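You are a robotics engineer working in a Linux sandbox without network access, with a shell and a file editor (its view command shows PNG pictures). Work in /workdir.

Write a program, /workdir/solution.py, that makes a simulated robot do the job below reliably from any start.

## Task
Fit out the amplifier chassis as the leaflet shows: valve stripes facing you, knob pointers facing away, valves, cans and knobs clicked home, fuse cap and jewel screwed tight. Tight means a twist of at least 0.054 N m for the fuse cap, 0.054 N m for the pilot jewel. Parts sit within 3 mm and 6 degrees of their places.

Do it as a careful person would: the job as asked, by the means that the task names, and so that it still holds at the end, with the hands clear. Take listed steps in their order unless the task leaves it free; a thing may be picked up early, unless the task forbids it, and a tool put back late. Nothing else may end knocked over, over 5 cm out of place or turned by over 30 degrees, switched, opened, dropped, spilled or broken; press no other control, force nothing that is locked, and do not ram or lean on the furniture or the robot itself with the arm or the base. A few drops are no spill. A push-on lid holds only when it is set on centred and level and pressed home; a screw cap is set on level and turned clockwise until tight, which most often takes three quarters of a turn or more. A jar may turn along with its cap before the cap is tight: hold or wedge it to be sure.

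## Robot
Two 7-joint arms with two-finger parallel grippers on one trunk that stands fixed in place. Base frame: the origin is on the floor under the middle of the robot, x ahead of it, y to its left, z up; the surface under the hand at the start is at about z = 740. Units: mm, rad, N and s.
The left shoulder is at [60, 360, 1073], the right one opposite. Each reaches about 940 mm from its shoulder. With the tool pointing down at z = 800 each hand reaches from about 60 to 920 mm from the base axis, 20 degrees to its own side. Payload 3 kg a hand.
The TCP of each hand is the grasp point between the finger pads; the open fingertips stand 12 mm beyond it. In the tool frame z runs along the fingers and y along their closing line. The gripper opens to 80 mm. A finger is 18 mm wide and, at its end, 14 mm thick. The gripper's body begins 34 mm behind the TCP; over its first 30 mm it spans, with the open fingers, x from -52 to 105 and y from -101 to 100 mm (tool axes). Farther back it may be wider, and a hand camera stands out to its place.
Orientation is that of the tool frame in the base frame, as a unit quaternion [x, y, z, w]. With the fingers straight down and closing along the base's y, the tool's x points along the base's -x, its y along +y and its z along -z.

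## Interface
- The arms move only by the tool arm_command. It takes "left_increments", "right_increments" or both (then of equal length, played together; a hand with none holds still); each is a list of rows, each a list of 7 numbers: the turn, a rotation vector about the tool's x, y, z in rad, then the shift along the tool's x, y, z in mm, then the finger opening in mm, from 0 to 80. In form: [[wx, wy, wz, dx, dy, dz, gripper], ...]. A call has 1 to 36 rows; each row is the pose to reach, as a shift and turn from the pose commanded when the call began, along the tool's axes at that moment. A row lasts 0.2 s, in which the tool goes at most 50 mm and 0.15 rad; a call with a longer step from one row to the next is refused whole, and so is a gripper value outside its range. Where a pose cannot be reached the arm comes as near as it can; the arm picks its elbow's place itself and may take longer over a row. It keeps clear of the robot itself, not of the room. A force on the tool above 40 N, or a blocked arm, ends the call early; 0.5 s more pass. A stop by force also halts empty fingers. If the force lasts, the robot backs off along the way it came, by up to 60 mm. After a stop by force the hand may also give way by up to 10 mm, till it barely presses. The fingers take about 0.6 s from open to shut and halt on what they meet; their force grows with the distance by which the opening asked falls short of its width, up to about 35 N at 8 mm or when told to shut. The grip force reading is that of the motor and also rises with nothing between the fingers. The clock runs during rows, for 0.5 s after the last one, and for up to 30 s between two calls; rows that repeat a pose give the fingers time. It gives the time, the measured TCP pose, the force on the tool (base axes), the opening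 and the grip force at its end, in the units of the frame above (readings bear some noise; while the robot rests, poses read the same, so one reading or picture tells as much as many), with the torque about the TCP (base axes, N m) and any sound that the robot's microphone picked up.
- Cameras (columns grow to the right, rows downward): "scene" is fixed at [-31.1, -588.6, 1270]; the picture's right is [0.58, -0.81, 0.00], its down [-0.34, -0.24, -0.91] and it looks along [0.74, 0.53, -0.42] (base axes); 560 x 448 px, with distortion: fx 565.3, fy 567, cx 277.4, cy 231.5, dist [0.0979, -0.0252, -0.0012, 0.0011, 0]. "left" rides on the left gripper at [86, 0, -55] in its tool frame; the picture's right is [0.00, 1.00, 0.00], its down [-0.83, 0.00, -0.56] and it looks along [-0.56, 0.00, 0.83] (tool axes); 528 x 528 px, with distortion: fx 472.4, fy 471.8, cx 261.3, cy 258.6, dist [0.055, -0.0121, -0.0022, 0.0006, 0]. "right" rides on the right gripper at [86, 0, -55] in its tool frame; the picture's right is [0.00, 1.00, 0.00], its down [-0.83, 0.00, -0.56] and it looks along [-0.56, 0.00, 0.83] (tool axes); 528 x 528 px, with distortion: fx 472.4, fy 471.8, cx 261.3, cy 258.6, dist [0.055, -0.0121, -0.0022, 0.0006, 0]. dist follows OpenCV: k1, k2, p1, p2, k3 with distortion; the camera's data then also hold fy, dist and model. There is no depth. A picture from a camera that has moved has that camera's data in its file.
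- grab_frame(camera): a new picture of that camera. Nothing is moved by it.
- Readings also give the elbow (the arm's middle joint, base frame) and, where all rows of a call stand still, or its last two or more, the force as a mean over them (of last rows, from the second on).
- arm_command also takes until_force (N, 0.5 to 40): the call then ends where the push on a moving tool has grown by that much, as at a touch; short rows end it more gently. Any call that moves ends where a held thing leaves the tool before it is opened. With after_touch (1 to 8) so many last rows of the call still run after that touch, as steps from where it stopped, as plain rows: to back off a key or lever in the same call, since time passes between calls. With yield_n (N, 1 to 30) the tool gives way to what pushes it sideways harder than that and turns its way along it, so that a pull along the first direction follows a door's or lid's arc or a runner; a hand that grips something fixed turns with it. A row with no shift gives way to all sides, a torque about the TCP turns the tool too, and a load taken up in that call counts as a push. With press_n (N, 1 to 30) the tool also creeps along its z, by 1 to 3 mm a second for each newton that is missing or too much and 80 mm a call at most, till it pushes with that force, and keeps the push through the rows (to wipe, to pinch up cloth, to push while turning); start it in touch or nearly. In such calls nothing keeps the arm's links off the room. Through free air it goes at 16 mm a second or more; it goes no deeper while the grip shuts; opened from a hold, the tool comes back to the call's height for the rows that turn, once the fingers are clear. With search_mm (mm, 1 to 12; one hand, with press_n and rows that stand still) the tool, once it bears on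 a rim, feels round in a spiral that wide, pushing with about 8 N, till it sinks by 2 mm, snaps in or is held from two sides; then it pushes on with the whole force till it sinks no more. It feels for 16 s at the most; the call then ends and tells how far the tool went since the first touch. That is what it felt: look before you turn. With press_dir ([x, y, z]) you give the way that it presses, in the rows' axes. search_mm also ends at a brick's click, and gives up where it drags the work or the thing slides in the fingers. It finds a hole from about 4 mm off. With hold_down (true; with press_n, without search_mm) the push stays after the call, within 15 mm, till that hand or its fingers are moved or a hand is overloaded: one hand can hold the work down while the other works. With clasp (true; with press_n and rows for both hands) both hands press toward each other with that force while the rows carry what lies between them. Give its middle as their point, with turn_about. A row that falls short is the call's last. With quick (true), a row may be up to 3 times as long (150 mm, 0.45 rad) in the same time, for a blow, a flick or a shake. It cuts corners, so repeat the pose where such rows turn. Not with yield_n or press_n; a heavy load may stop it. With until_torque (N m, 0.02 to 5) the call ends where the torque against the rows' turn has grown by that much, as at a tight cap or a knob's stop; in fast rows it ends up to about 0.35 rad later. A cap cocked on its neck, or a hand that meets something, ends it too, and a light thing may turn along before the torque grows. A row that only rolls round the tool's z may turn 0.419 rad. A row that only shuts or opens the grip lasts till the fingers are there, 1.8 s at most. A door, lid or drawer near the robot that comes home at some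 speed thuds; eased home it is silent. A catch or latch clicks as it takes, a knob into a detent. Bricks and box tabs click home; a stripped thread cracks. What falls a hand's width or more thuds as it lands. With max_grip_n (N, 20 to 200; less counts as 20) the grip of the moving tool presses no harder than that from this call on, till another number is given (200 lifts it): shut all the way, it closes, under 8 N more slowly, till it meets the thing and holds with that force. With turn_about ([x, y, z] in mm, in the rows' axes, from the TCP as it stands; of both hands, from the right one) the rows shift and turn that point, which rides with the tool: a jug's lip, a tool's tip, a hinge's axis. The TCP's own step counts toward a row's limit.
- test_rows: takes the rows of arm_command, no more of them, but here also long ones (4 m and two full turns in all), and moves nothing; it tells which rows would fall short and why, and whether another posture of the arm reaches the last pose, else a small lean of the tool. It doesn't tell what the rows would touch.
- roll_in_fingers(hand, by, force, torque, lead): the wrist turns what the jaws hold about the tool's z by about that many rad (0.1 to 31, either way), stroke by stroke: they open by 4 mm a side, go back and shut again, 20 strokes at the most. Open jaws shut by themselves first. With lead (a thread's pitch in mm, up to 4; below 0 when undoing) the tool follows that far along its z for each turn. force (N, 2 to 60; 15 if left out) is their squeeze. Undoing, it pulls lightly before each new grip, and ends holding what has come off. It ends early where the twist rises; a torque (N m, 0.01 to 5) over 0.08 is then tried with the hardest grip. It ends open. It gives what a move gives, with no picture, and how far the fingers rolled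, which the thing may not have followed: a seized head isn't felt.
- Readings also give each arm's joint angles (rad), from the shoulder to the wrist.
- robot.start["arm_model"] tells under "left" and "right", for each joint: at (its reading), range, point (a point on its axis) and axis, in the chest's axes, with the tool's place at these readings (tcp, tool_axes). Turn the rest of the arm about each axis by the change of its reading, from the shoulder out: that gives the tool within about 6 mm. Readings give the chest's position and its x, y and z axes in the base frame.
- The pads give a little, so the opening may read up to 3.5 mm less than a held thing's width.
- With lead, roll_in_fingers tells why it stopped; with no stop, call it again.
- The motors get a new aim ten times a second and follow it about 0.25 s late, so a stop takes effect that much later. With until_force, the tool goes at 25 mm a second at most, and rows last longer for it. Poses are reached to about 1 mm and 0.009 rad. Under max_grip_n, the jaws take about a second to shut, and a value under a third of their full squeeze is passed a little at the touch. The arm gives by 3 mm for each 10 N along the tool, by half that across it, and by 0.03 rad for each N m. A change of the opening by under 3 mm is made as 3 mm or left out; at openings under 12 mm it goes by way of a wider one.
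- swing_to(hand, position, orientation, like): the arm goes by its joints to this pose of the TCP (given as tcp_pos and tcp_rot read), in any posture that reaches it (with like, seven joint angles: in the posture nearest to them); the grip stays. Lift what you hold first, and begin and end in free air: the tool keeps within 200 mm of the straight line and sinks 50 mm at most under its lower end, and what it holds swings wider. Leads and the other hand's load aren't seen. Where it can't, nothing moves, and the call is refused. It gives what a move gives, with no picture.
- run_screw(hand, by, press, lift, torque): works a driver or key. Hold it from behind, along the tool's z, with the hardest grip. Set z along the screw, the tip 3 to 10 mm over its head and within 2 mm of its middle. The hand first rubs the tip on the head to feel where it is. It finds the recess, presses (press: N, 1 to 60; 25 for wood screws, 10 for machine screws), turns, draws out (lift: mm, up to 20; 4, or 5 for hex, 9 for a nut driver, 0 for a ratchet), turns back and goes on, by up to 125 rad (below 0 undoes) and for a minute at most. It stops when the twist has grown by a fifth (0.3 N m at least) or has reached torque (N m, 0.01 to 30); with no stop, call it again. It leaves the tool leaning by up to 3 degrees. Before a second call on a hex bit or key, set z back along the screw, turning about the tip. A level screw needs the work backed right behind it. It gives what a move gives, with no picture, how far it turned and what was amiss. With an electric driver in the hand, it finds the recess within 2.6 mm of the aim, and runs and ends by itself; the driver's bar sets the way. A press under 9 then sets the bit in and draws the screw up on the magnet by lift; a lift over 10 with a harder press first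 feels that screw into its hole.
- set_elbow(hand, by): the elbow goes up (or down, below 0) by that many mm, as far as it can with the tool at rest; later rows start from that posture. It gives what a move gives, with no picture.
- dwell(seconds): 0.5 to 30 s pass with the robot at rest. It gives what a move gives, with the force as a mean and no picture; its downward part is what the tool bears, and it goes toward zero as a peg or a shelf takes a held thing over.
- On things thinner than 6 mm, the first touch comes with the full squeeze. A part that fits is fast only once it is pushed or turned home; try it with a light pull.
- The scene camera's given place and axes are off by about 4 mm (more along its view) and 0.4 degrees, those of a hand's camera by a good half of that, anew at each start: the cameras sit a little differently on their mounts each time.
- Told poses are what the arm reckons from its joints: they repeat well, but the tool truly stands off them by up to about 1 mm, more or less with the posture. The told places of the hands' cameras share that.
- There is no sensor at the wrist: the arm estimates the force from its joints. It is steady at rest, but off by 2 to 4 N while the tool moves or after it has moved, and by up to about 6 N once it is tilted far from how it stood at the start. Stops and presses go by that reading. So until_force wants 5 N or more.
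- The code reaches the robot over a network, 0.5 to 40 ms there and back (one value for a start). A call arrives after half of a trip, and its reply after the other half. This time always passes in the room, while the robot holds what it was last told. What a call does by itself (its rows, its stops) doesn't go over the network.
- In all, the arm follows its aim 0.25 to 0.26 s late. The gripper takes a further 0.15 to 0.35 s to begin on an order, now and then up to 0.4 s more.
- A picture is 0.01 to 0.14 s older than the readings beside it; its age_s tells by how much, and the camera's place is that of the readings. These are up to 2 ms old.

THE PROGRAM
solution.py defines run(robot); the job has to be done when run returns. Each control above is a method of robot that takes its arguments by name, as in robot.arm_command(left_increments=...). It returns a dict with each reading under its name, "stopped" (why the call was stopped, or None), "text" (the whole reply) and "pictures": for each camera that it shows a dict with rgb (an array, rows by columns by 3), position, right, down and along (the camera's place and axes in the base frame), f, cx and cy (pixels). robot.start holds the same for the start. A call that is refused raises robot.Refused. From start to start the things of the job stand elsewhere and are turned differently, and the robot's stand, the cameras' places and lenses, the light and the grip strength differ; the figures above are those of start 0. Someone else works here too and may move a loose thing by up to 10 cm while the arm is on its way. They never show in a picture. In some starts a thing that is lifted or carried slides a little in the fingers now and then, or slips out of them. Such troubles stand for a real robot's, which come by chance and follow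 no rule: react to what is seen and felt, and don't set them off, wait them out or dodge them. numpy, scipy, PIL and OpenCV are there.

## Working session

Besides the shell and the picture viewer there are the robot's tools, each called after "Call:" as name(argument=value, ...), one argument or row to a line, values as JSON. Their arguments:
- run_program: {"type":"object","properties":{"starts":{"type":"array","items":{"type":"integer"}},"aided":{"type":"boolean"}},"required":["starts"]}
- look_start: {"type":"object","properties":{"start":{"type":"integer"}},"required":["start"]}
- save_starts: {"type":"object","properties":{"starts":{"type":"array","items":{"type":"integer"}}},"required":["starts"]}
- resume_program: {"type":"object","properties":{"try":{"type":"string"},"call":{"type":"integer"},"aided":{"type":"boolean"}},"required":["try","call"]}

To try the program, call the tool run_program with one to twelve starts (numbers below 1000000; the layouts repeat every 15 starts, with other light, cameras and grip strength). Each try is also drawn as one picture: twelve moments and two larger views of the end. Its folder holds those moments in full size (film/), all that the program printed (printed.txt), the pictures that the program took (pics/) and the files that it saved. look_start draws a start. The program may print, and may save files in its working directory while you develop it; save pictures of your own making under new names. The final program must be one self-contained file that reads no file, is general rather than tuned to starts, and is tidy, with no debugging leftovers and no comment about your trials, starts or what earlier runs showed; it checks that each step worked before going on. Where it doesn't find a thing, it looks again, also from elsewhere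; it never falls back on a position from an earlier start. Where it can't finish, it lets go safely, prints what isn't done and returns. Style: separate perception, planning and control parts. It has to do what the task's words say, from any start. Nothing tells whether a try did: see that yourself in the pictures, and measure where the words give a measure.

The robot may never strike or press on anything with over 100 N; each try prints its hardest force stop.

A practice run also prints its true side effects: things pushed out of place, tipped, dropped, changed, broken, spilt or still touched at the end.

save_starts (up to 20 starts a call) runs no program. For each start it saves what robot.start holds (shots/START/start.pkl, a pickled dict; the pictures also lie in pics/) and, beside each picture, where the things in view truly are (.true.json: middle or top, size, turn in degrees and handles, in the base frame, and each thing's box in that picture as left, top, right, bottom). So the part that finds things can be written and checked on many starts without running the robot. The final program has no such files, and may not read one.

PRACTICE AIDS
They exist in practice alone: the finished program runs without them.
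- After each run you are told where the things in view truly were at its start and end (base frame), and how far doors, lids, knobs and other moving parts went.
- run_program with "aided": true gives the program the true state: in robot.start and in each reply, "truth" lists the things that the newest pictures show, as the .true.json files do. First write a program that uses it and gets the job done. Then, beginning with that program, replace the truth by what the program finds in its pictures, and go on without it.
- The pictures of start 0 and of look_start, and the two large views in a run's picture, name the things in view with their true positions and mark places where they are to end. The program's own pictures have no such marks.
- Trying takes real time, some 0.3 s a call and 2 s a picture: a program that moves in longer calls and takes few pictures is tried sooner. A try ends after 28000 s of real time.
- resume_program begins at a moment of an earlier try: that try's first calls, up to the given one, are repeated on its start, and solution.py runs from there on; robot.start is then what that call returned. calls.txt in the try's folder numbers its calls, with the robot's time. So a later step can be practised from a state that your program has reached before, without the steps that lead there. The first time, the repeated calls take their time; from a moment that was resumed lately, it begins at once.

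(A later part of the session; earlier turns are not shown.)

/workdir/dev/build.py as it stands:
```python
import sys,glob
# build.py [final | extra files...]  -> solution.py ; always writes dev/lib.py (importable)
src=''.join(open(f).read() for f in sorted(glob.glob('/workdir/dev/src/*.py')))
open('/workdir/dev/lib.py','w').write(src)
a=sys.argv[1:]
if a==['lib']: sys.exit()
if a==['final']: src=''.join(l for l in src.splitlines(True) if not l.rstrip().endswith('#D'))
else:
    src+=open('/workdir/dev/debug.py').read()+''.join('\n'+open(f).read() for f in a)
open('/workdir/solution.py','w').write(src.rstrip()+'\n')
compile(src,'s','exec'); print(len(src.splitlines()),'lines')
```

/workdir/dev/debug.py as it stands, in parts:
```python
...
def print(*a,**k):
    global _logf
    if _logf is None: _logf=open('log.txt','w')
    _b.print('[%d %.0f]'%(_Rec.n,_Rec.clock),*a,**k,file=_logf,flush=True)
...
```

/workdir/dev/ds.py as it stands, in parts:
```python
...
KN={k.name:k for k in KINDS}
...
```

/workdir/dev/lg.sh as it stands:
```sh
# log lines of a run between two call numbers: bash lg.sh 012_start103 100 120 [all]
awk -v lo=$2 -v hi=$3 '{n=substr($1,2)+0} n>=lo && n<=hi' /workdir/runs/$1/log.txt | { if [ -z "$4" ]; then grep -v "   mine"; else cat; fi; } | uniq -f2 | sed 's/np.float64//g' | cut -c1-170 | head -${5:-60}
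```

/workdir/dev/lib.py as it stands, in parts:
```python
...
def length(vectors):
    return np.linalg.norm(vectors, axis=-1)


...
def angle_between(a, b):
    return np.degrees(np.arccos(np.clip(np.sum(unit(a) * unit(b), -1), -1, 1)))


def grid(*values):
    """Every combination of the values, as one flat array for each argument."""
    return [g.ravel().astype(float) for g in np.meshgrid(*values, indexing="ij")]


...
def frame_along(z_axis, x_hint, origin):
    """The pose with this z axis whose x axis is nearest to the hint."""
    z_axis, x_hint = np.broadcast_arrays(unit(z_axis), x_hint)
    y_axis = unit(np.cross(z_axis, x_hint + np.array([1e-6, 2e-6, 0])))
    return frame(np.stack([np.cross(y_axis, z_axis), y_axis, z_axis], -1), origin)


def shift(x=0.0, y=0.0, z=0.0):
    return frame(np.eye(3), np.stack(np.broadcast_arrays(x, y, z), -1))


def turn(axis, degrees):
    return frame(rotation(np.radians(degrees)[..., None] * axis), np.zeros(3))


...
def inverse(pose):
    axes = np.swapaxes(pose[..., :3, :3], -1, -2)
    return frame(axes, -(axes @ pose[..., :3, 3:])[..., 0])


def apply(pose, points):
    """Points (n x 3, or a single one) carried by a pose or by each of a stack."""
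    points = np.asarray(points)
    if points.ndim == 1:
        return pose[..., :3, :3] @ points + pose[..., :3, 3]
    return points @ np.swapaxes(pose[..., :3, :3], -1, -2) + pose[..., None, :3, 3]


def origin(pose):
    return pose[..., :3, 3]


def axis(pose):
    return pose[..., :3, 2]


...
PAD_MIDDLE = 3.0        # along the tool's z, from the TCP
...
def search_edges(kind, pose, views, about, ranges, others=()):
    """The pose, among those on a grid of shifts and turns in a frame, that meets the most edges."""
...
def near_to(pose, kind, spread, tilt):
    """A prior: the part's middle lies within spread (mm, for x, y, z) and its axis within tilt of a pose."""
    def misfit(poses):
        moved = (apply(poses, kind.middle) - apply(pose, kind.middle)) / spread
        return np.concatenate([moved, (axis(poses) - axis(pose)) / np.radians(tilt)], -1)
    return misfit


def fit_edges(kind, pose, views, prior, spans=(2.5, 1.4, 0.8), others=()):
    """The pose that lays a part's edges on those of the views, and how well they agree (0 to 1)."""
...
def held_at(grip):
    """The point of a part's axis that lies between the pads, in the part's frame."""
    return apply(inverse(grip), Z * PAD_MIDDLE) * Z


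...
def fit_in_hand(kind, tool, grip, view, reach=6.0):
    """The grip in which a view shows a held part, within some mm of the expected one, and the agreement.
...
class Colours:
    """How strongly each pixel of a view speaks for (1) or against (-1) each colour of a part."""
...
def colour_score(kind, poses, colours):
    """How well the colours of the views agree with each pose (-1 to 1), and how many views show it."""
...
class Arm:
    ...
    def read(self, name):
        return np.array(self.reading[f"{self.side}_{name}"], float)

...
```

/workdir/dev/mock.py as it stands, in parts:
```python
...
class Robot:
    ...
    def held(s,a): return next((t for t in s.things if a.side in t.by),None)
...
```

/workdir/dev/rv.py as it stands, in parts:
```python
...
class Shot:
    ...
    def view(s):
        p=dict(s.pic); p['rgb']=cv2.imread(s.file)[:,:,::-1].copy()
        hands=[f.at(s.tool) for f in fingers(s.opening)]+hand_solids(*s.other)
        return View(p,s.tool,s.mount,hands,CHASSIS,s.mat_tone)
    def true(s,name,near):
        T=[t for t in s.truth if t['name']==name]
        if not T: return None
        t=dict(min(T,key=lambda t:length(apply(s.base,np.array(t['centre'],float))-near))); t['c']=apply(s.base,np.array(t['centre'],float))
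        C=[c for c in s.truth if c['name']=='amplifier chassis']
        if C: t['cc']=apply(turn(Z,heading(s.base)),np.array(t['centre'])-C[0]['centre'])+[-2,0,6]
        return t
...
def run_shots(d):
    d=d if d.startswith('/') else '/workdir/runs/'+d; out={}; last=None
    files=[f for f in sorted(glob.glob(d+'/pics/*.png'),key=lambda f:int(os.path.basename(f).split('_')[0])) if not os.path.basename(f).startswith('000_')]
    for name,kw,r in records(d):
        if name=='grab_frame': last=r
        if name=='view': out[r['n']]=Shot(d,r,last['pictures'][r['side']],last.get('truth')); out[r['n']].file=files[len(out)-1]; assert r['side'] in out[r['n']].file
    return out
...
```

View /workdir/tmp/m.png

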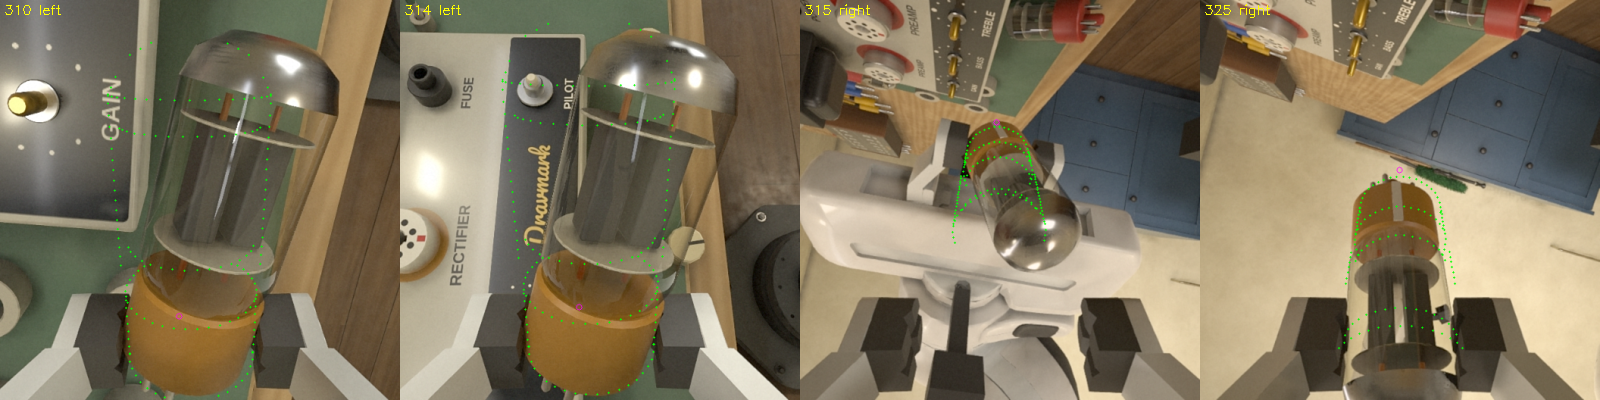

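```bash
cd /workdir/dev; sed -n 1,150p src/34_find.py; cat ds.py | head -60
```

```text
# =============================================================================
# Perception: finding loose parts
# =============================================================================

# Middles and spreads of tones, measured from the tone of the mat.
COLOURS = {
    "mat": ((-0.1, 0.0, 0.0), (0.6, 0.045, 0.05)),
    "wood": ((0.25, 0.38, 0.19), (0.45, 0.05, 0.06)),
    "floor": ((-0.7, 0.39, 0.05), (0.6, 0.055, 0.1)),
    "grey": ((0.1, 0.215, -0.09), (0.9, 0.05, 0.09)),
    "orange": ((0.2, 0.53, 0.68), (0.4, 0.07, 0.17)),
    "red": ((-0.2, 1.3, 0.03), (0.5, 0.3, 0.17)),
}


def measure_mat_tone(views):
    """The tone that one camera gives to the mat."""
    points = np.stack(grid(np.arange(-165, 150, 6), np.arange(-375, 376, 6), [MAT_LEVEL]), -1)
    tones = np.concatenate([lookup(view.tones, view.project(points[view.shows(points, CHASSIS)])) for view in views])
    green = tones[tones[:, 1] < np.percentile(tones[:, 1], 20) + 0.08]
    return np.median(green, 0)


class Colours:
    """How strongly each pixel of a view speaks for (1) or against (-1) each colour of a part."""

    def __init__(self, view):
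        self.view = view
        tones = view.tones - view.mat_tone.astype(np.float32)
        on_mat = length(tones[..., 1:]) < 0.05
        if on_mat.mean() > 0.03:
            tones[..., 0] -= np.clip(np.percentile(tones[on_mat, 0], 60), -0.4, 0.4)
        likely = {name: np.exp(-0.5 * np.sum(((tones - np.float32(middle)) / np.float32(spread)) ** 2, 2))
                  for name, (middle, spread) in COLOURS.items()}
        self.mat, self.wood = likely["mat"], likely["wood"] + likely["floor"]
        self.open = cv2.copyMakeBorder((~view.covered_by(view.hands, 4))[2:-2, 2:-2].astype(np.float32), 2, 2, 2, 2, cv2.BORDER_CONSTANT)
        plain = view.covered_by([LEAFLET, *STANDS, *view.fixed], 2)
        self.known = plain | (self.open == 0)
        found = {name: likely[name] / (likely[name] + self.mat + self.wood + 0.02) for name in ("grey", "orange", "red")}
        found["dark"] = found["grey"] * np.clip((0.3 - tones[..., 0]) / 0.3, 0, 1)
        found["bright"] = found["grey"] * np.clip((tones[..., 0] - 0.0) / 0.35, 0, 1)
        pixel_area = (length(view.eye - MAT_LEVEL * Z - view.eye * [1, 1, 0]) / axis(view.pose)[2] / view.focal[0]) ** 2
        for name in ("orange", "red"):
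            labels = ndimage.label(blur(found[name], 2.0) > 0.4)[0]
            found[name][(np.bincount(labels.ravel())[labels] * pixel_area > 1800) & (labels > 0)] = 0
        self.evidence = {}
        for name, share in found.items():
            evidence = blur(2 * share - 1, 1.2)
            self.evidence[name] = self.open * np.where(plain & (name not in ("orange", "red")), np.minimum(evidence, 0), evidence)

    def explain(self, solids):
        """Pixels of a part that has been recognised speak for no other."""
        covered = self.view.covered_by(solids, 1)
        self.known |= self.view.covered_by(solids, 4)
        for evidence in self.evidence.values():
            evidence[covered] = np.minimum(evidence[covered], -0.2)


def silhouette(kind, poses, eye):
    """Patches of points on and just round a part, for a stack of poses: (colour, points, weights)."""
    along, sight = axis(poses), unit(eye - apply(poses, kind.middle))
    side = unit(np.cross(along, sight) + 1e-6)
    front = np.cross(side, along)
    cosine, sine = np.sum(along * sight, 1)[:, None], np.sum(front * sight, 1)[:, None]
    facing, margin = np.where(cosine > 0, 1.0, -1.0), 2.5
    sky = 0.5 * np.arctan2(side[:, 2:], front[:, 2:] + 0.1)    # shiny flanks that face down mirror the ground

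    def points(heights, across, forward):
        heights, across, forward = np.broadcast_arrays(heights, across, forward + 0 * sine)
        return (origin(poses)[:, None] + heights[..., None] * along[:, None] + across[..., None] * side[:, None]
                + forward[..., None] * front[:, None])

    patches, arc = [], np.radians([-42, -14, 14, 42])
    for radius, low, high, colour, outer, weight in kind.paint:
        stations = np.linspace(low + 2, high - 2, int((high - low) / 14) + 2)
        area = 50 * outer * (0.3 + 0.7 * sine)
        heights, angles = grid(stations, arc)
        patches.append((colour, points(heights, radius * np.sin(angles + sky), radius * np.cos(angles + sky)), weight * area))
        heights, signs = grid(stations, [-1, 1])
        patches.append((colour, points(heights, signs * (outer + margin), 0.0), -0.45 * area))
    for sign, band in ((1, max(kind.paint, key=lambda b: b[2])), (-1, min(kind.paint, key=lambda b: b[1]))):
        radius, low, high, colour, outer, weight = band
        end, disc = (high if sign > 0 else low), circle(0.7 * radius, np.arange(30, 360, 60))
        patches.append((colour, points(end, disc[:, 0], disc[:, 1]), (60 if sign > 0 and kind is not CAN else 20) * outer * weight * np.maximum(sign * cosine, 0)))
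        beyond, reach = (kind.length if sign > 0 else 0) + sign * margin * sine, outer + margin * abs(cosine)
        rim = points(beyond, reach * np.sin(1.3 * arc), -sign * facing * reach * np.cos(1.3 * arc))
        patches.append((colour, rim, -14 * outer + 0 * sine))
    return patches


def colour_score(kind, poses, colours):
    """How well the colours of the views agree with each pose (-1 to 1), and how many views show it."""
    total, seen = np.zeros(len(poses)), np.zeros(len(poses))
    for colour in colours:
        view = colour.view
        near = np.all(abs(view.project(apply(poses, kind.middle)) - view.centre) < view.centre + 20, 1)
        if not near.any():
            continue
        agree = shown = whole = 0
        for name, points, weight in silhouette(kind, poses[near], view.eye):
            pixels, weight = view.project(points), weight[:, 0]
            agree = agree + weight * lookup(colour.evidence[name], pixels).mean(1)
            shown = shown + abs(weight) * lookup(colour.open, pixels).mean(1)
            whole = whole + abs(weight)
        clear = ~np.any([solid.blocks(view.eye, apply(poses[near], kind.middle) + 8 * Z) for solid in CHASSIS], 0)
        total[near] += clear * agree / whole
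        seen[near] += clear * shown / whole
    return total / (seen + 0.25), seen


def support_gaps(kind, poses):
    """How far each half of a part floats above (or sinks into) what it could lie on."""
    gaps = np.min([solid.distance(kind.lowest_line(poses)) for solid in SUPPORTS], 0)
    upper = kind.profile[:, 1] > kind.length / 2
    return np.stack([gaps[..., ~upper].min(-1), gaps[..., upper].min(-1)], -1)


def set_on_ground(kind, poses):
    points = kind.lowest_line(poses)
    return shift(z=(ground_level(points) - points[..., 2]).max(-1)) @ poses


def colour_peaks(kind, colours, most):
    """Places where the views show a patch of the colour of a part's first band."""
    radius, low, high, name = kind.paint[0][:4]
    found = []
    for colour in colours:
        under = shift(*(colour.view.eye + axis(colour.view.pose) * (MAT_LEVEL - colour.view.eye[2]) / axis(colour.view.pose)[2]))
        patch, _, points = colour.view.plan_view(colour.evidence[name], shift(z=radius) @ under, 260, 2.0)
        size = min(radius, high - low) / 2.0
        inner = blur(patch, 0.5 * size)
        merit = inner - 0.5 * blur(patch, 1.5 * size)
        crest = sum(merit == cv2.dilate(merit, np.ones(window)) for window in ((1, 5), (5, 1)))
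        peaks = (crest >= (1 if high - low > 30 or name == "dark" else 2)) & (inner > 0.0)
        peaks &= (points[..., 0] > TABLE_EDGE - 50) & (points[..., 0] < 300) & (abs(points[..., 1]) < 600)
        rays = points[peaks] - colour.view.eye
        level = ground_level(points[peaks]) + radius
        found += list(zip(merit[peaks], colour.view.eye + rays * ((level - colour.view.eye[2]) / rays[:, 2])[:, None]))
    left, places = np.reshape([place for _, place in sorted(found, key=lambda peak: -peak[0])], (-1, 3)), []
    while len(left) and len(places) < most:
        places.append(left[0])
        left = left[length(left - left[0]) > 9]
    return np.reshape(places, (-1, 3))


def first_guesses(kind, colours):
    """Poses of a part lying, leaning or standing at the peaks of its colour."""
    places = colour_peaks(kind, colours, 120 if kind in (POWER, CAN) else 40)
from lib import *; from rec import *
def dataset(st):
    d=pickle.load(open(f'/workdir/tmp/set{st}.pkl','rb')); C=np.eye(4); V=[]
    for t in d['truth']: t['c']=apply(inverse(d['left']['C']),np.array(t['centre']))
    for side in ('right','left'):
        fix=C@inverse(d[side]['C'])
        for s in d[side]['shots']:
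            T=fix@s['tool']
            v=View(s['pic'],T,d[side]['mount'],[f.at(T) for f in fingers(80)],CHASSIS); v.side=side; v.close=origin(T)[2]<150; v.file=s['file']
            V.append(v)
    return C,V,d['truth']
def ortho(v,C,x0,x1,y0,y1,z,step=1,img=None):
    xs=np.arange(x1,x0,-step);ys=np.arange(y1,y0,-step)
    P=apply(C,np.stack(grid(xs,ys,[z]),-1)).reshape(len(xs),len(ys),3)
    return lookup(v.rgb if img is None else img,v.project(P)),v.shows(P),P
def mosaic(V,C,z=-37,step=1,box=(-260,260,-480,560)):
    best=None
    for v in V:
        im,ok,P=ortho(v,C,*box,z,step); d=np.where(ok,length(P[...,:2]-v.eye[:2]),1e4)
        if best is None: best=np.full(d.shape,1e3); out=np.zeros_like(im)
        m=d<best; out[m]=im[m]; best[m]=d[m]
    return out
KN={k.name:k for k in KINDS}
def overlay(v,kind,pose,size=200,half=None,col=(0,255,0)):
    c=v.project(apply(pose,kind.middle)); h=(half or kind.length/2+12)*v.focal[0]/length(apply(pose,kind.middle)-v.eye); sc=size/2/h
    M=np.array([[sc,0,size/2-sc*c[0]],[0,sc,size/2-sc*c[1]]])
    im=cv2.warpAffine((255*(np.clip(np.float32(v.rgb),0,255)/255)**0.7).astype(np.uint8),M,(size,size),flags=cv2.INTER_CUBIC)
    P=apply(pose,contour(kind,apply(inverse(pose),v.eye))[0]); ok=v.shows(P)
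    for u,o in zip(v.project(P)@M[:,:2].T+M[:,2],ok):
        if o and 0<=u[0]<size-1 and 0<=u[1]<size-1: im[int(u[1]+.5),int(u[0]+.5)]=col
    u=v.project(apply(pose,Z*kind.length))@M[:,:2].T+M[:,2]; cv2.circle(im,(int(u[0]),int(u[1])),3,(255,0,255),1)
    return im
def bestview(V,p): return min(V,key=lambda v:length(v.eye[:2]-p[:2])+1e3*(~v.shows(p+circle(25,np.arange(0,360,90)))).sum())
COUNTS={POWER:4,RECTIFIER:1,PREAMP:2,CAN:2,KNOB:4,CAP:1,JEWEL:1,FUSE:1}
def colours_of(V):
    for side in ('left','right'):
        vs=[v for v in V if v.side==side]
        if vs:
            t=measure_mat_tone(vs)
            for v in vs: v.mat_tone=t
    return [Colours(v) for v in V]
```

```bash
cd /workdir/dev; cat > t_slip.py <<'E'
import re,glob,sys,numpy as np
for f in sorted(sum([glob.glob('/workdir/runs/%s*/log.txt'%a) for a in sys.argv[1:]],[])):
    L=open(f).read().split('\n'); n=0
    for i,l in enumerate(L):
        m=re.match(r'\[(\d+) \d+\] grip (\w+) agree ([\d.]+) moved \[(.*?)\] ([\d.]+) deg (.*)',l)
        if not m: continue
        n+=1
        mv=np.array(m[4].split(),float); e=re.search(r'err \[(.*?)\].*tilt (\d+) my tilt (\d+)',L[i+1]); kind=L[i+1].split('mine')[1].split()[0]
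        err=np.linalg.norm(np.array(e[1].split(),float)) if e else -1; dt=abs(int(e[2])-int(e[3])) if e else -1
        if np.linalg.norm(mv)>3.5 or float(m[5])>6 or err>2.8 or dt>4 or float(m[3])<0.42:
            print(f.split('/')[-2],m[1],kind,m[2],'agree',m[3],'moved',mv,m[5],m[6],'err %.1f dtilt %d'%(err,dt))
    print(f.split('/')[-2],n,'grips')
E
python3 t_slip.py 012 013 | grep -v "012_start101 3[1-7]"
```

```text
012_start100 0 grips
012_start101 106 power left agree 0.43 moved [-1.5 -0.1  5. ] 5.3 s89 p-85 r-0 err 4.3 dtilt 5
012_start101 110 power left agree 0.37 moved [-0.2  0.1  0.9] 1.0 s90 p-84 r-0 err 5.0 dtilt 6
012_start101 114 power left agree 0.40 moved [-0.2 -0.1  0.8] 0.9 s90 p-83 r-71 err 5.8 dtilt 6
012_start101 125 power right agree 0.47 moved [ 0.2 -0.  -3.6] 5.8 s24 p84 r-90 err 5.4 dtilt 4
012_start101 129 power right agree 0.54 moved [-0.   0.   1.4] 1.7 s24 p86 r-90 err 3.6 dtilt 2
012_start101 155 power right agree 0.55 moved [-1.3 -0.  -3. ] 4.9 s23 p85 r90 err 6.2 dtilt 4
012_start101 158 power right agree 0.51 moved [-0.1 -0.   0.2] 0.2 s23 p85 r90 err 5.9 dtilt 4
012_start101 252 power left agree 0.57 moved [-0.7  0.  -3.1] 4.5 s17 p85 r170 err 3.6 dtilt 5
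012_start101 256 power left agree 0.65 moved [-0.6 -0.   2.1] 6.5 s17 p92 r170 err 1.7 dtilt 1
012_start101 381 rectifier left agree 0.39 moved [ 4.3  0.  -6.7] 8.7 s24 p69 r90 err 18.1 dtilt 52
012_start101 387 rectifier left agree 0.39 moved [ 0.9 -0.1  1.4] 4.7 s26 p74 r90 err 17.3 dtilt 21
012_start101 400 rectifier left agree 0.36 moved [-0.3  0.1  4.5] 5.0 s27 p79 r87 err 15.0 dtilt 33
012_start101 411 rectifier left agree 0.37 moved [ 3.4 -0.  -4.6] 5.0 s29 p74 r86 err 16.3 dtilt 36
012_start101 422 rectifier left agree 0.32 moved [ 2.1  0.  -0.2] 0.5 s31 p75 r86 err 14.3 dtilt 46
012_start101 448 rectifier left agree 0.59 moved [-0.7 -0.  -1.4] 1.6 s18 p88 r-12 err 3.0 dtilt 1
012_start101 533 preamp left agree 0.66 moved [ 3.1 -0.2 -6.4] 5.4 s58 p6 r-26 err 1.6 dtilt 2
012_start101 745 mains right agree 0.41 moved [-0.7  0.1  0.3] 2.7 s30 p-4 r120 err 0.9 dtilt 3
012_start101 73 grips
012_start102 96 power left agree 0.64 moved [-0.2  0.1 -0.6] 0.9 s37 p104 r127 err 3.4 dtilt 2
012_start102 100 power left agree 0.64 moved [ 0.2 -0.1  0.1] 0.2 s37 p104 r-113 err 3.2 dtilt 1
012_start102 366 preamp left agree 0.67 moved [ 1.2  0.  -0.8] 0.8 s16 p-90 r-91 err 3.3 dtilt 0
012_start102 377 preamp right agree 0.50 moved [-0.6 -0.1  0.5] 2.3 s64 p-92 r90 err 5.2 dtilt 0
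012_start102 381 preamp right agree 0.59 moved [-0.3 -0.   1.7] 2.6 s64 p-90 r90 err 4.1 dtilt 0
012_start102 434 preamp right agree 0.69 moved [ 1.8 -0.3 -2. ] 0.9 s61 p-1 r-38 err 3.1 dtilt 1
012_start102 671 fuse right agree 0.55 moved [-0.6  0.   0. ] 5.0 s23 p-5 r-30 err 1.1 dtilt 5
012_start102 673 fuse right agree 0.56 moved [ 0.1  0.  -0. ] 0.1 s23 p-5 r-30 err 1.3 dtilt 5
012_start102 76 grips
012_start103 84 power right agree 0.58 moved [-2.3  0.5  4.3] 1.1 s91 p1 r-38 err 0.5 dtilt 0
012_start103 177 power right agree 0.52 moved [ 0.7  0.  -1.6] 1.3 s58 p-106 r-34 err 3.5 dtilt 0
012_start103 223 power left agree 0.44 moved [ 0.6  0.  -1.4] 0.1 s60 p90 r87 err 3.0 dtilt 0
012_start103 238 power right agree 0.48 moved [-1.4  0.3 -0.2] 0.5 s86 p1 r38 err 3.0 dtilt 1
012_start103 271 power left agree 0.29 moved [-3.  -0.2  1.2] 1.0 s97 p-89 r-115 err 2.1 dtilt 3
012_start103 276 power left agree 0.42 moved [ 0.5 -0.  -5.4] 7.8 s96 p-97 r-115 err 4.6 dtilt 4
012_start103 287 power right agree 0.47 moved [-1.3 -0.1 -3.5] 3.3 s22 p87 r180 err 2.5 dtilt 1
012_start103 332 rectifier right agree 0.56 moved [-0.7 -0.2 -1.8] 6.1 s36 p71 r180 err 1.4 dtilt 4
012_start103 33 grips
012_start104 63 power left agree 0.45 moved [-1.3 -0.1 -2.2] 3.7 s37 p86 r180 err 1.7 dtilt 5
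012_start104 132 power right agree 0.62 moved [ 1.9  0.3 -3.5] 1.0 s84 p-1 r-38 err 0.8 dtilt 0
012_start104 222 power right agree 0.62 moved [-1.6 -0.1 -1.3] 4.0 s25 p131 r45 err 3.2 dtilt 5
012_start104 226 power right agree 0.63 moved [-0.1  0.  -0.1] 0.3 s25 p131 r90 err 3.4 dtilt 5
012_start104 255 power right agree 0.47 moved [ 1.5  0.1 -5.4] 4.7 s24 p85 r-0 err 4.0 dtilt 6
012_start104 258 power right agree 0.65 moved [-0.2 -0.1 -0.2] 1.3 s24 p87 r-0 err 4.2 dtilt 5
012_start104 312 rectifier right agree 0.68 moved [ 0.9  0.1 -1.1] 0.5 s71 p-0 r-12 err 2.9 dtilt 0
012_start104 346 preamp left agree 0.60 moved [0.1 0.1 0. ] 0.4 s31 p87 r-180 err 3.2 dtilt 2
012_start104 364 preamp right agree 0.64 moved [1.  0.1 0.3] 1.3 s63 p-1 r-38 err 3.3 dtilt 2
012_start104 395 preamp left agree 0.53 moved [ 1.4  0.2 -1.2] 0.8 s51 p-1 r-46 err 2.8 dtilt 0
012_start104 418 preamp left agree 0.62 moved [ 1.3  0.1 -1.2] 1.0 s62 p-1 r-0 err 3.4 dtilt 1
012_start104 430 preamp right agree 0.69 moved [-1.1  0.2 -1.3] 3.0 s25 p132 r45 err 3.2 dtilt 5
012_start104 441 preamp left agree 0.63 moved [ 1.6 -0.2 -2.4] 0.7 s61 p-1 r0 err 4.6 dtilt 1
012_start104 462 preamp left agree 0.64 moved [ 1.9 -0.  -1.9] 0.9 s61 p-1 r0 err 4.1 dtilt 1
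012_start104 473 preamp right agree 0.69 moved [-1.2  0.1 -0.9] 3.5 s24 p131 r45 err 3.1 dtilt 5
012_start104 483 preamp left agree 0.63 moved [ 1.9 -0.2 -1.7] 1.0 s61 p-1 r0 err 3.4 dtilt 1
012_start104 507 preamp left agree 0.63 moved [ 1.3 -0.1 -0.7] 0.4 s63 p-0 r-0 err 4.1 dtilt 2
012_start104 518 preamp right agree 0.67 moved [-1.1  0.2 -1.4] 3.6 s24 p132 r45 err 3.6 dtilt 6
012_start104 530 preamp left agree 0.62 moved [ 1.8 -0.  -1.1] 0.9 s62 p-1 r0 err 3.3 dtilt 1
012_start104 563 preamp right agree 0.68 moved [-1.4  0.1 -1.1] 3.3 s24 p131 r45 err 3.6 dtilt 4
012_start104 575 preamp left agree 0.62 moved [ 2.  -0.3 -0.4] 1.1 s62 p-1 r-0 err 3.6 dtilt 1
012_start104 587 preamp right agree 0.69 moved [-0.7  0.1 -0.9] 3.1 s24 p132 r45 err 4.0 dtilt 4
012_start104 56 grips
012_start105 133 power right agree 0.66 moved [ 2.4 -0.2 -4.6] 0.9 s83 p-1 r-38 err 1.5 dtilt 0
012_start105 162 power left agree 0.43 moved [ 0.9  0.4 -3.8] 4.7 s17 p82 r180 err 5.9 dtilt 9
012_start105 166 power left agree 0.50 moved [ 0.4  0.  -0.1] 1.8 s17 p84 r133 err 5.9 dtilt 7
012_start105 170 power left agree 0.68 moved [-0.1 -0.3  3.9] 5.3 s17 p89 r-112 err 2.3 dtilt 2
012_start105 234 rectifier left agree 0.48 moved [-1.2  0.1 -2.5] 4.5 s16 p85 r68 err 2.8 dtilt 5
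012_start105 249 rectifier right agree 0.67 moved [ 1.6  0.2 -3.2] 1.0 s68 p-1 r37 err 1.8 dtilt 0
012_start105 62 grips
012_start106 71 power right agree 0.51 moved [ 0.7 -0.1 -0.2] 1.6 s37 p-105 r-31 err 2.9 dtilt 2
012_start106 148 power left agree 0.49 moved [-0.  -0.1  0. ] 0.2 s31 p72 r101 err 2.8 dtilt 4
012_start106 159 power right agree 0.37 moved [-0.7 -0.1  1.1] 1.3 s88 p-1 r90 err 4.4 dtilt 1
012_start106 162 power right agree 0.37 moved [-1.1 -0.1  1.2] 0.5 s90 p-1 r90 err 3.3 dtilt 1
012_start106 188 power right agree 0.60 moved [ 0.7  0.6 -1.2] 0.9 s86 p-1 r38 err 2.9 dtilt 0
012_start106 214 power right agree 0.42 moved [ 0.3 -0.  -2.8] 1.3 s31 p89 r170 err 3.9 dtilt 2
012_start106 219 power right agree 0.43 moved [-0.1  0.  -1.4] 1.9 s31 p87 r170 err 4.6 dtilt 3
012_start106 223 power right agree 0.35 moved [ 0.5  0.  -1.5] 1.5 s31 p86 r122 err 6.1 dtilt 4
012_start106 227 power right agree 0.43 moved [0.1 0.2 0.8] 1.2 s31 p87 r133 err 5.4 dtilt 3
012_start106 262 rectifier left agree 0.38 moved [2.  0.1 0.1] 1.0 s71 p-89 r-111 err 2.5 dtilt 2
012_start106 266 rectifier left agree 0.28 moved [-1.5 -0.2  1.1] 4.1 s72 p-93 r-111 err 2.0 dtilt 2
012_start106 275 rectifier right agree 0.53 moved [-0.  -0.1 -3.3] 5.2 s25 p85 r-135 err 4.3 dtilt 1
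012_start106 278 rectifier right agree 0.54 moved [ 0.3  0.  -0.1] 0.3 s25 p85 r-135 err 4.4 dtilt 0
012_start106 333 preamp right agree 0.61 moved [ 2.8 -0.2 -3.2] 1.3 s60 p-1 r-12 err 3.5 dtilt 0
012_start106 337 preamp right agree 0.64 moved [ 0.1  0.3 -0.4] 1.1 s59 p-2 r126 err 3.8 dtilt 1
012_start106 75 grips
012_start107 0 grips
012_start108 128 power right agree 0.61 moved [ 1.8 -0.2 -3.8] 0.9 s83 p-1 r-38 err 0.8 dtilt 0
012_start108 178 power right agree 0.50 moved [ 0.7  0.1 -2. ] 2.4 s25 p88 r-90 err 3.1 dtilt 1
012_start108 182 power right agree 0.55 moved [-0.   0.1  1. ] 1.2 s25 p89 r-90 err 2.8 dtilt 2
012_start108 245 rectifier left agree 0.40 moved [1.5 0.1 3.8] 8.0 s73 p-82 r-112 err 5.8 dtilt 9
012_start108 249 rectifier left agree 0.51 moved [-0.8  0.  -3.6] 6.7 s73 p-88 r-112 err 2.5 dtilt 1
012_start108 260 rectifier right agree 0.60 moved [ 0.9 -0.1 -3. ] 2.9 s25 p87 r-135 err 3.2 dtilt 0
012_start108 264 rectifier right agree 0.65 moved [-0.   0.2  0.4] 0.5 s25 p87 r-135 err 3.8 dtilt 2
012_start108 275 rectifier left agree 0.59 moved [ 1.9  0.1 -3.3] 0.4 s68 p-0 r12 err 0.5 dtilt 0
012_start108 352 preamp left agree 0.47 moved [-1.6 -0.   1.8] 1.2 s70 p-74 r4 err 3.2 dtilt 1
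012_start108 63 grips
012_start109 0 grips
012_start110 0 grips
012_start111 193 power right agree 0.30 moved [ 7.  -0.  -0.7] 3.8 s103 p79 r142 err 17.0 dtilt 18
012_start111 197 power right agree 0.39 moved [ 3.3  0.1 -3.9] 4.9 s105 p83 r155 err 21.7 dtilt 23
012_start111 203 power right agree 0.35 moved [-0.7 -0.   1. ] 0.9 s105 p83 r79 err 20.4 dtilt 13
012_start111 207 power right agree 0.35 moved [-1.  -0.2  1.2] 1.3 s104 p81 r-32 err 18.8 dtilt 12
012_start111 213 power right agree 0.41 moved [-1.3 -0.3  1.4] 1.9 s103 p79 r123 err 17.9 dtilt 14
012_start111 219 power right agree 0.34 moved [ 0.4  0.3 -0.2] 0.5 s104 p80 r35 err 18.3 dtilt 1
012_start111 225 power right agree 0.41 moved [-2.2 -0.4  2.3] 3.6 s102 p76 r132 err 14.1 dtilt 10
012_start111 232 power right agree 0.34 moved [ 0.2  0.2 -0. ] 0.7 s103 p77 r67 err 15.1 dtilt 6
012_start111 238 power right agree 0.38 moved [-5.  -0.4  5.3] 9.8 s101 p67 r-145 err 7.5 dtilt 2
012_start111 242 power right agree 0.32 moved [-4.6 -0.1  4. ] 9.0 s99 p58 r52 err 1.3 dtilt 4
012_start111 246 power right agree 0.31 moved [-1.5  0.4  1.2] 4.5 s99 p54 r119 err 2.3 dtilt 5
012_start111 262 power left agree 0.53 moved [-0.2 -0.2  1.4] 1.7 s26 p95 r-135 err 3.3 dtilt 2
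012_start111 474 preamp right agree 0.69 moved [ 0.3 -0.2  1.4] 0.7 s65 p-1 r-25 err 3.0 dtilt 0
012_start111 72 grips
013_start103 66 mains right agree 0.31 moved [ 0.3 -0.6 -0.4] 3.0 s30 p2 r-60 err 1.2 dtilt 1
013_start103 212 fuse right agree 0.51 moved [-0.  0.  0.] 0.1 s24 p-5 r-60 err 1.1 dtilt 5
013_start103 8 grips
013_start104 201 fuse left agree 0.51 moved [0.  0.1 0. ] 0.5 s22 p-5 r0 err 1.6 dtilt 5
013_start104 6 grips
013_start106 216 fuse right agree 0.56 moved [ 0.1 -0.1 -0.1] 0.2 s23 p-5 r-60 err 1.0 dtilt 5
013_start106 6 grips
013_start107 67 mains right agree 0.41 moved [ 0.5  0.  -0.5] 2.2 s29 p-0 r-120 err 1.4 dtilt 0
013_start107 6 grips
013_start108 8 grips
013_start109 94 pilot left agree 0.51 moved [-1.4 -0.  -0.6] 8.5 s19 p-34 r120 err 1.5 dtilt 6
013_start109 265 fuse right agree 0.54 moved [-1.1 -0.  -1. ] 5.1 s22 p-5 r0 err 2.0 dtilt 5
013_start109 10 grips
```

```bash
cd /workdir/dev; bash lg.sh 012_start111 180 200 all 30; rm -f ../tmp/m.png; python3 rv.py 400 4 012_start111 193 197 198 242
```

```text
[184 429]    mine power [-72.  211.1 -36.5] ax [-1.0, -0.01, -0.0] mk ?-89 | err [ 0.5 -0.6  0.6] true yaw -92.0 tilt 91 my tilt 90
[184 429] PICK ('right', 's95 p75 r142', (41.8), 'cost 10.0 effort 2.1')
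[187 446] track agree 0.41 colour 0.10 moved [ 0.7 -1.1  0. ]
[190 452] descent short 0.5
[191 453] take right power valve opening 32.2
[193 455] grip right agree 0.30 moved [ 7.  -0.  -0.7] 3.8 deg s103 p79 r142
[193 455]    mine power [-64.1 199.5  32.4] ax [-0.98, 0.19, -0.01] mk ?-98 | err [ 8.5 -9.2 11.5] true yaw -69.0 tilt 73 my tilt 91
[193 455] visits ['s24 p90 r0', 's24 p90 r45', 's24 p90 r-90']
[197 470] grip right agree 0.39 moved [ 3.3  0.1 -3.9] 4.9 deg s105 p83 r155
[197 470]    mine power [-120.2  -12.2  119.2] ax [0.81, -0.26, -0.52] mk ?82 | err [-6.4 -7.7 19.2] true yaw -97.0 tilt 99 my tilt 122
[198 470] guest s24 p90 r0 agree 0.22 moved [ 1.7 -7.2  4.5]
[198 470] visits ['s24 p90 r-180', 's24 p90 r-135', 's24 p90 r-90']
```

View /workdir/tmp/m.png

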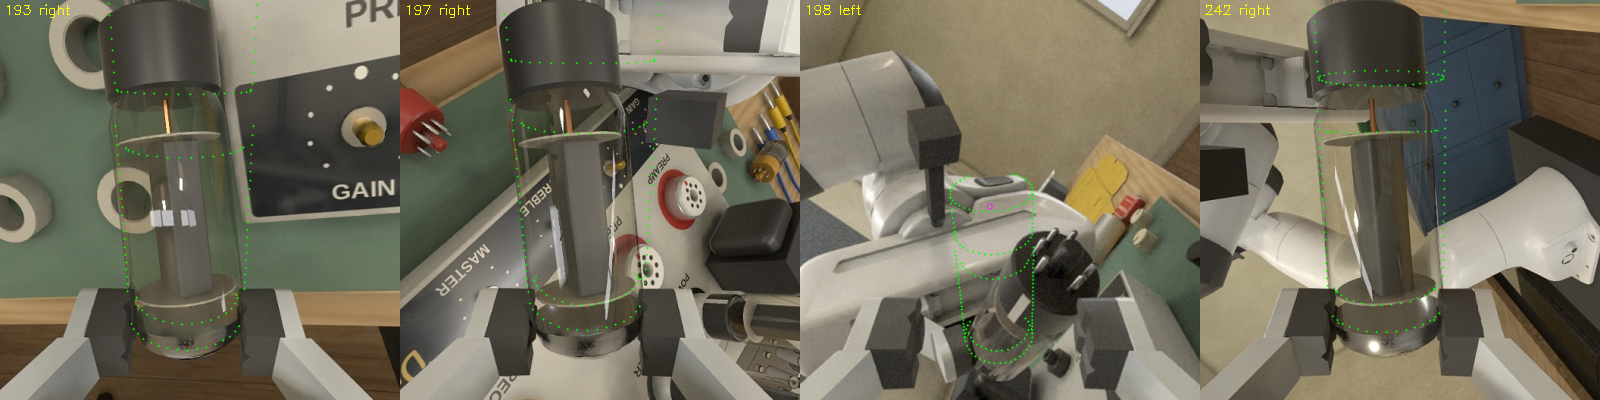

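```bash
cd /workdir/dev; cat > hb.py <<'E'
# in-hand benchmark data
from rv import *
import time,sys
def cases(runs):
    for run in runs:
        S=run_shots(run); ns=sorted(S)
        for n in ns:
            s=S[n]
            if not s.held: continue
            side,name,grip,tool=s.held[0]
            if side!=s.side: continue
            t=s.true(name,apply(tool@grip,KN[name].middle))
            if t is None: continue
            g=S.get(n+1); g=g if g is not None and g.side!=side and g.held else None
            yield run,n,s,g,KN[name],tool,grip,t
def errors(kind,pose,t):
    return length(apply(pose,kind.middle)-t['c']),abs(angle_between(axis(pose),Z)-t['tilt'])
RUNS=['012_start%d'%i for i in (101,102,103,104,105,106,108,111)]
E
cat > t_hb.py <<'E'
from hb import *
t0=time.time(); n=0
for run,k,s,g,kind,tool,grip,t in cases(RUNS[:1]):
    if k>140: break
    v=s.view(); t1=time.time(); f,a=fit_in_hand(kind,tool,grip,v); t2=time.time(); c=colour_score(kind,(tool@f)[None],[Colours(v)]); t3=time.time()
    print(run,k,kind.name,g is not None,'agree %.2f'%a,'col %.2f %.2f'%(c[0][0],c[1][0]),np.round(errors(kind,tool@f,t),1),'%.3f %.3f'%(t2-t1,t3-t2))
E
python3 build.py lib; OMP_NUM_THREADS=1 python3 t_hb.py
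```

```text
012_start101 63 power valve False agree 0.45 col 0.24 0.46 [1.1 1.1] 0.051 0.112
012_start101 67 power valve True agree 0.59 col 0.32 0.38 [0.6 0.5] 0.068 0.114
012_start101 71 power valve True agree 0.60 col 0.39 0.45 [0.7 0.3] 0.042 0.099
012_start101 80 power valve False agree 0.61 col 0.08 0.77 [1.4 0.5] 0.043 0.100
012_start101 82 power valve False agree 0.65 col -0.01 0.79 [0.6 0.7] 0.044 0.095
012_start101 106 power valve False agree 0.43 col 0.06 0.43 [4.3 5.4] 0.035 0.103
012_start101 110 power valve True agree 0.37 col 0.11 0.31 [5.  5.5] 0.051 0.128
012_start101 114 power valve True agree 0.40 col 0.08 0.24 [5.8 6.4] 0.050 0.126
012_start101 125 power valve False agree 0.47 col 0.00 0.00 [5.4 3.7] 0.038 0.096
012_start101 129 power valve True agree 0.54 col 0.21 0.30 [3.5 2.1] 0.028 0.096
012_start101 140 power valve False agree 0.62 col 0.22 0.77 [1.2 0.2] 0.046 0.098
```

```bash
cd /workdir/dev; cat > t_hb2.py <<'E'
from hb import *
def between_pads(kind, tool, grip):
    loose, station = near_to(tool @ grip, kind, 4.0, 8.0), held_at(grip)
    skew = axis(grip)[1]; skewed = abs(skew) > 0.04
    def misfit(poses):
        local = inverse(tool) @ poses
        return np.c_[loose(poses), apply(local, station)[:, 1] / (0.3 + 1.2 * skewed), (axis(local)[:, 1] - skew * skewed) / np.radians(0.8 + 3 * skewed)]
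    return misfit
def local(kind,tool,grip,views,reach=6.0):
    shifts, swings = np.linspace(-reach, reach, 13), np.linspace(-1, 1, 11) * reach * 1.5
    pose = search_edges(kind, tool @ grip, views, tool @ shift(z=PAD_MIDDLE), (shifts, [0], shifts, [0], swings, [0]))
    square = between_pads(kind, tool, inverse(tool) @ pose)
    pose,a=fit_edges(kind, pose, views, square, (2.0, 1.2, 0.7))
    return inverse(tool)@pose,a
def guesses(grip,swings,slides,skews):
    about=shift(z=PAD_MIDDLE); sq=frame_along(axis(grip)*[1,0,1],grip[:3,0],origin(grip)); st=held_at(grip)
    sq=frame_along(axis(grip) * [1, 0, 1], grip[:3, 0], apply(grip, st) * [1, 0, 1]) @ shift(*-st)
    sw,sl,sk=grid(swings,slides,skews)
    return about@turn(Y,sw)@turn(np.cross(Y,axis(sq)),sk)@inverse(about)@sq@shift(z=sl),np.c_[sw,sl,sk]
if __name__=='__main__':
  for run,k,s,g,kind,tool,grip,t in cases(sys.argv[1:]):
    v=s.view(); f,a=local(kind,tool,grip,[v]); e=errors(kind,tool@f,t)
    out='%s %d %s %s | one %.2f e %.1f %.1f'%(run[-3:],k,kind.name[:4],GRIPS(grip) if 0 else '',a,*e)
    if a<0.5:
        G,P=guesses(grip,(-30,-15,0,15,30),(-12,0,12),(-14,-7,0,7,14)); t0=time.time()
        R=[local(kind,tool,x,[v]) for x in G]; i=int(np.argmax([r[1] for r in R]))
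        out+=' | broad %.2f e %.1f %.1f skew %.0f'%(R[i][1],*errors(kind,tool@R[i][0],t),np.degrees(axis(R[i][0])[1]))
    if g is not None:
        gv=g.view(); f2,a2=local(kind,tool,f,[v,gv]); out+=' | two %.2f e %.1f %.1f'%(a2,*errors(kind,tool@f2,t))
    print(out,flush=True)
E
(OMP_NUM_THREADS=1 python3 t_hb2.py 012_start101 012_start103 012_start105 012_start108 > ../tmp/hb_a.txt &) ; OMP_NUM_THREADS=1 python3 t_hb2.py 012_start102 012_start104 012_start106 012_start111 > ../tmp/hb_b.txt; sleep 20; cat ../tmp/hb_a.txt ../tmp/hb_b.txt | grep broad
```

```text
101 63 powe  | one 0.45 e 1.5 1.1 | broad 0.45 e 1.5 1.1 skew 1
101 106 powe  | one 0.43 e 7.7 5.7 | broad 0.50 e 16.4 5.2 skew 7
101 110 powe  | one 0.37 e 6.0 5.4 | broad 0.52 e 11.9 0.1 skew 8 | two 0.47 e 1.4 5.2
101 114 powe  | one 0.40 e 7.0 6.1 | broad 0.50 e 11.9 0.1 skew 7 | two 0.48 e 0.8 0.9
101 125 powe  | one 0.47 e 6.3 3.6 | broad 0.48 e 3.5 0.0 skew 4
101 310 rect  | one 0.35 e 6.2 1.5 | broad 0.63 e 1.9 2.3 skew 14
101 314 rect  | one 0.37 e 6.6 0.0 | broad 0.45 e 13.9 18.3 skew 14 | two 0.33 e 6.3 5.7
101 325 rect  | one 0.26 e 4.6 12.9 | broad 0.39 e 10.2 6.9 skew 5
101 329 rect  | one 0.43 e 16.3 18.7 | broad 0.50 e 32.0 14.8 skew -0 | two 0.36 e 15.7 18.2
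101 333 rect  | one 0.39 e 17.2 19.6 | broad 0.45 e 33.1 16.2 skew -0
101 337 rect  | one 0.41 e 20.8 23.5 | broad 0.44 e 34.4 17.1 skew -0 | two 0.37 e 22.9 24.9
101 343 rect  | one 0.41 e 17.9 26.9 | broad 0.49 e 36.1 18.5 skew 0 | two 0.34 e 18.0 27.0
101 349 rect  | one 0.39 e 19.9 24.2 | broad 0.58 e 5.6 2.7 skew 2 | two 0.36 e 24.3 22.1
101 355 rect  | one 0.42 e 17.6 25.2 | broad 0.52 e 35.7 16.7 skew 0 | two 0.33 e 17.7 25.4
101 365 rect  | one 0.38 e 17.7 38.6 | broad 0.68 e 4.0 6.7 skew 7
101 368 rect  | one 0.35 e 16.1 42.9 | broad 0.78 e 1.7 3.3 skew 6 | two 0.33 e 17.8 49.8
101 381 rect  | one 0.39 e 17.5 51.2 | broad 0.67 e 4.5 11.0 skew 6 | two 0.37 e 17.8 52.5
101 387 rect  | one 0.39 e 16.6 21.2 | broad 0.63 e 6.9 8.7 skew 6 | two 0.26 e 15.3 21.6
101 400 rect  | one 0.36 e 15.2 32.4 | broad 0.52 e 9.0 21.8 skew 7 | two 0.23 e 15.4 32.9
101 411 rect  | one 0.37 e 16.8 35.5 | broad 0.59 e 5.8 8.5 skew 1 | two 0.40 e 19.6 37.3
101 422 rect  | one 0.32 e 15.0 45.4 | broad 0.60 e 4.8 10.0 skew 0
101 488 prea  | one 0.49 e 0.8 0.6 | broad 0.50 e 5.5 5.5 skew 0
101 689 scre  | one 0.47 e 0.9 2.8 | broad 0.47 e 0.9 2.8 skew 0
101 719 scre  | one 0.49 e 2.6 0.2 | broad 0.49 e 3.0 0.3 skew 0
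101 745 main  | one 0.41 e 1.7 1.6 | broad 0.46 e 16.8 6.1 skew -0
103 223 powe  | one 0.44 e 2.9 0.6 | broad 0.44 e 2.9 0.5 skew 0
103 238 powe  | one 0.48 e 3.1 1.0 | broad 0.51 e 9.4 11.5 skew -0
103 271 powe  | one 0.29 e 4.2 1.2 | broad 0.40 e 23.4 32.3 skew -6
103 276 powe  | one 0.42 e 4.8 3.9 | broad 0.45 e 25.6 23.6 skew -6 | two 0.42 e 1.6 0.4
103 287 powe  | one 0.47 e 2.5 0.5 | broad 0.53 e 6.6 7.5 skew -6
103 328 rect  | one 0.48 e 0.6 1.4 | broad 0.56 e 2.6 3.6 skew -0
105 162 powe  | one 0.43 e 7.3 9.2 | broad 0.68 e 2.0 1.8 skew -0 | two 0.48 e 1.7 1.0
105 234 rect  | one 0.48 e 1.5 3.6 | broad 0.57 e 13.9 29.2 skew -13
108 245 rect  | one 0.40 e 5.9 8.6 | broad 0.51 e 26.2 33.4 skew 7
108 352 prea  | one 0.47 e 3.5 1.2 | broad 0.64 e 10.7 18.3 skew -6
102 377 prea  | one 0.50 e 3.5 0.1 | broad 0.61 e 15.9 8.2 skew -7
102 576 main  | one 0.47 e 2.0 0.2 | broad 0.54 e 10.1 23.8 skew 15
104 63 powe  | one 0.45 e 1.5 4.5 | broad 0.44 e 1.5 4.6 skew 0
104 68 powe  | one 0.43 e 2.2 4.4 | broad 0.44 e 1.2 2.8 skew 0 | two 0.48 e 1.4 0.5
104 72 powe  | one 0.42 e 2.2 4.3 | broad 0.42 e 2.2 4.3 skew 0 | two 0.48 e 0.7 0.5
104 111 powe  | one 0.48 e 1.4 1.8 | broad 0.50 e 3.9 4.7 skew 0
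104 202 powe  | one 0.43 e 1.2 1.5 | broad 0.43 e 1.2 1.5 skew -0
104 218 powe  | one 0.44 e 1.4 1.0 | broad 0.55 e 15.0 11.5 skew 6
104 255 powe  | one 0.47 e 5.2 6.1 | broad 0.60 e 7.7 13.8 skew -6
106 138 powe  | one 0.50 e 2.3 3.9 | broad 0.50 e 2.3 4.0 skew -0 | two 0.47 e 1.8 0.7
106 142 powe  | one 0.49 e 2.3 4.3 | broad 0.48 e 18.9 5.5 skew -0 | two 0.43 e 2.0 0.8
106 148 powe  | one 0.49 e 2.8 4.2 | broad 0.49 e 2.8 4.2 skew -0 | two 0.52 e 1.3 0.9
106 159 powe  | one 0.37 e 4.4 0.9 | broad 0.40 e 16.6 17.8 skew -0
106 162 powe  | one 0.37 e 3.1 0.4 | broad 0.40 e 9.6 10.6 skew -0 | two 0.41 e 2.0 0.3
106 214 powe  | one 0.42 e 4.9 2.6 | broad 0.42 e 4.9 2.6 skew -0
106 219 powe  | one 0.43 e 5.0 3.0 | broad 0.45 e 12.2 1.3 skew 6 | two 0.50 e 0.7 0.4
106 223 powe  | one 0.35 e 8.0 5.2 | broad 0.42 e 12.5 9.4 skew -0 | two 0.35 e 4.0 5.3
106 227 powe  | one 0.43 e 5.3 3.2 | broad 0.46 e 11.4 17.0 skew 5 | two 0.34 e 3.2 0.7
106 262 rect  | one 0.38 e 4.7 3.4 | broad 0.47 e 23.6 33.7 skew -7
106 266 rect  | one 0.28 e 2.5 1.8 | broad 0.43 e 25.3 3.2 skew 12 | two 0.47 e 0.6 0.9
106 310 prea  | one 0.49 e 1.2 0.7 | broad 0.49 e 1.2 0.7 skew 0
111 193 powe  | one 0.30 e 17.0 17.7 | broad 0.51 e 1.6 2.0 skew 6
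111 197 powe  | one 0.39 e 21.8 22.7 | broad 0.61 e 0.4 1.2 skew 6 | two 0.29 e 19.8 21.7
111 203 powe  | one 0.35 e 20.3 13.1 | broad 0.42 e 2.8 2.9 skew 6 | two 0.29 e 18.3 12.4
111 207 powe  | one 0.35 e 18.8 12.5 | broad 0.43 e 2.5 0.6 skew 5 | two 0.30 e 15.7 10.2
111 213 powe  | one 0.41 e 17.9 13.9 | broad 0.41 e 24.3 18.1 skew 7 | two 0.29 e 18.0 14.0
111 219 powe  | one 0.34 e 18.3 0.6 | broad 0.42 e 2.1 0.5 skew 5 | two 0.28 e 19.3 0.7
111 225 powe  | one 0.41 e 14.1 10.1 | broad 0.45 e 33.2 11.9 skew 7 | two 0.28 e 15.3 10.3
111 232 powe  | one 0.34 e 15.0 5.7 | broad 0.44 e 27.3 25.5 skew 7 | two 0.28 e 15.0 5.6
111 238 powe  | one 0.38 e 7.4 2.5 | broad 0.36 e 29.7 15.4 skew 7 | two 0.31 e 4.6 3.5
111 242 powe  | one 0.32 e 1.3 3.8 | broad 0.40 e 31.5 12.9 skew 7 | two 0.31 e 4.1 4.0
111 246 powe  | one 0.31 e 2.1 4.6 | broad 0.36 e 12.4 2.1 skew 8 | two 0.34 e 2.2 3.9
111 596 main  | one 0.48 e 1.3 2.2 | broad 0.47 e 12.4 33.1 skew 14
111 603 main  | one 0.47 e 0.8 1.6 | broad 0.47 e 0.7 2.0 skew -0
```

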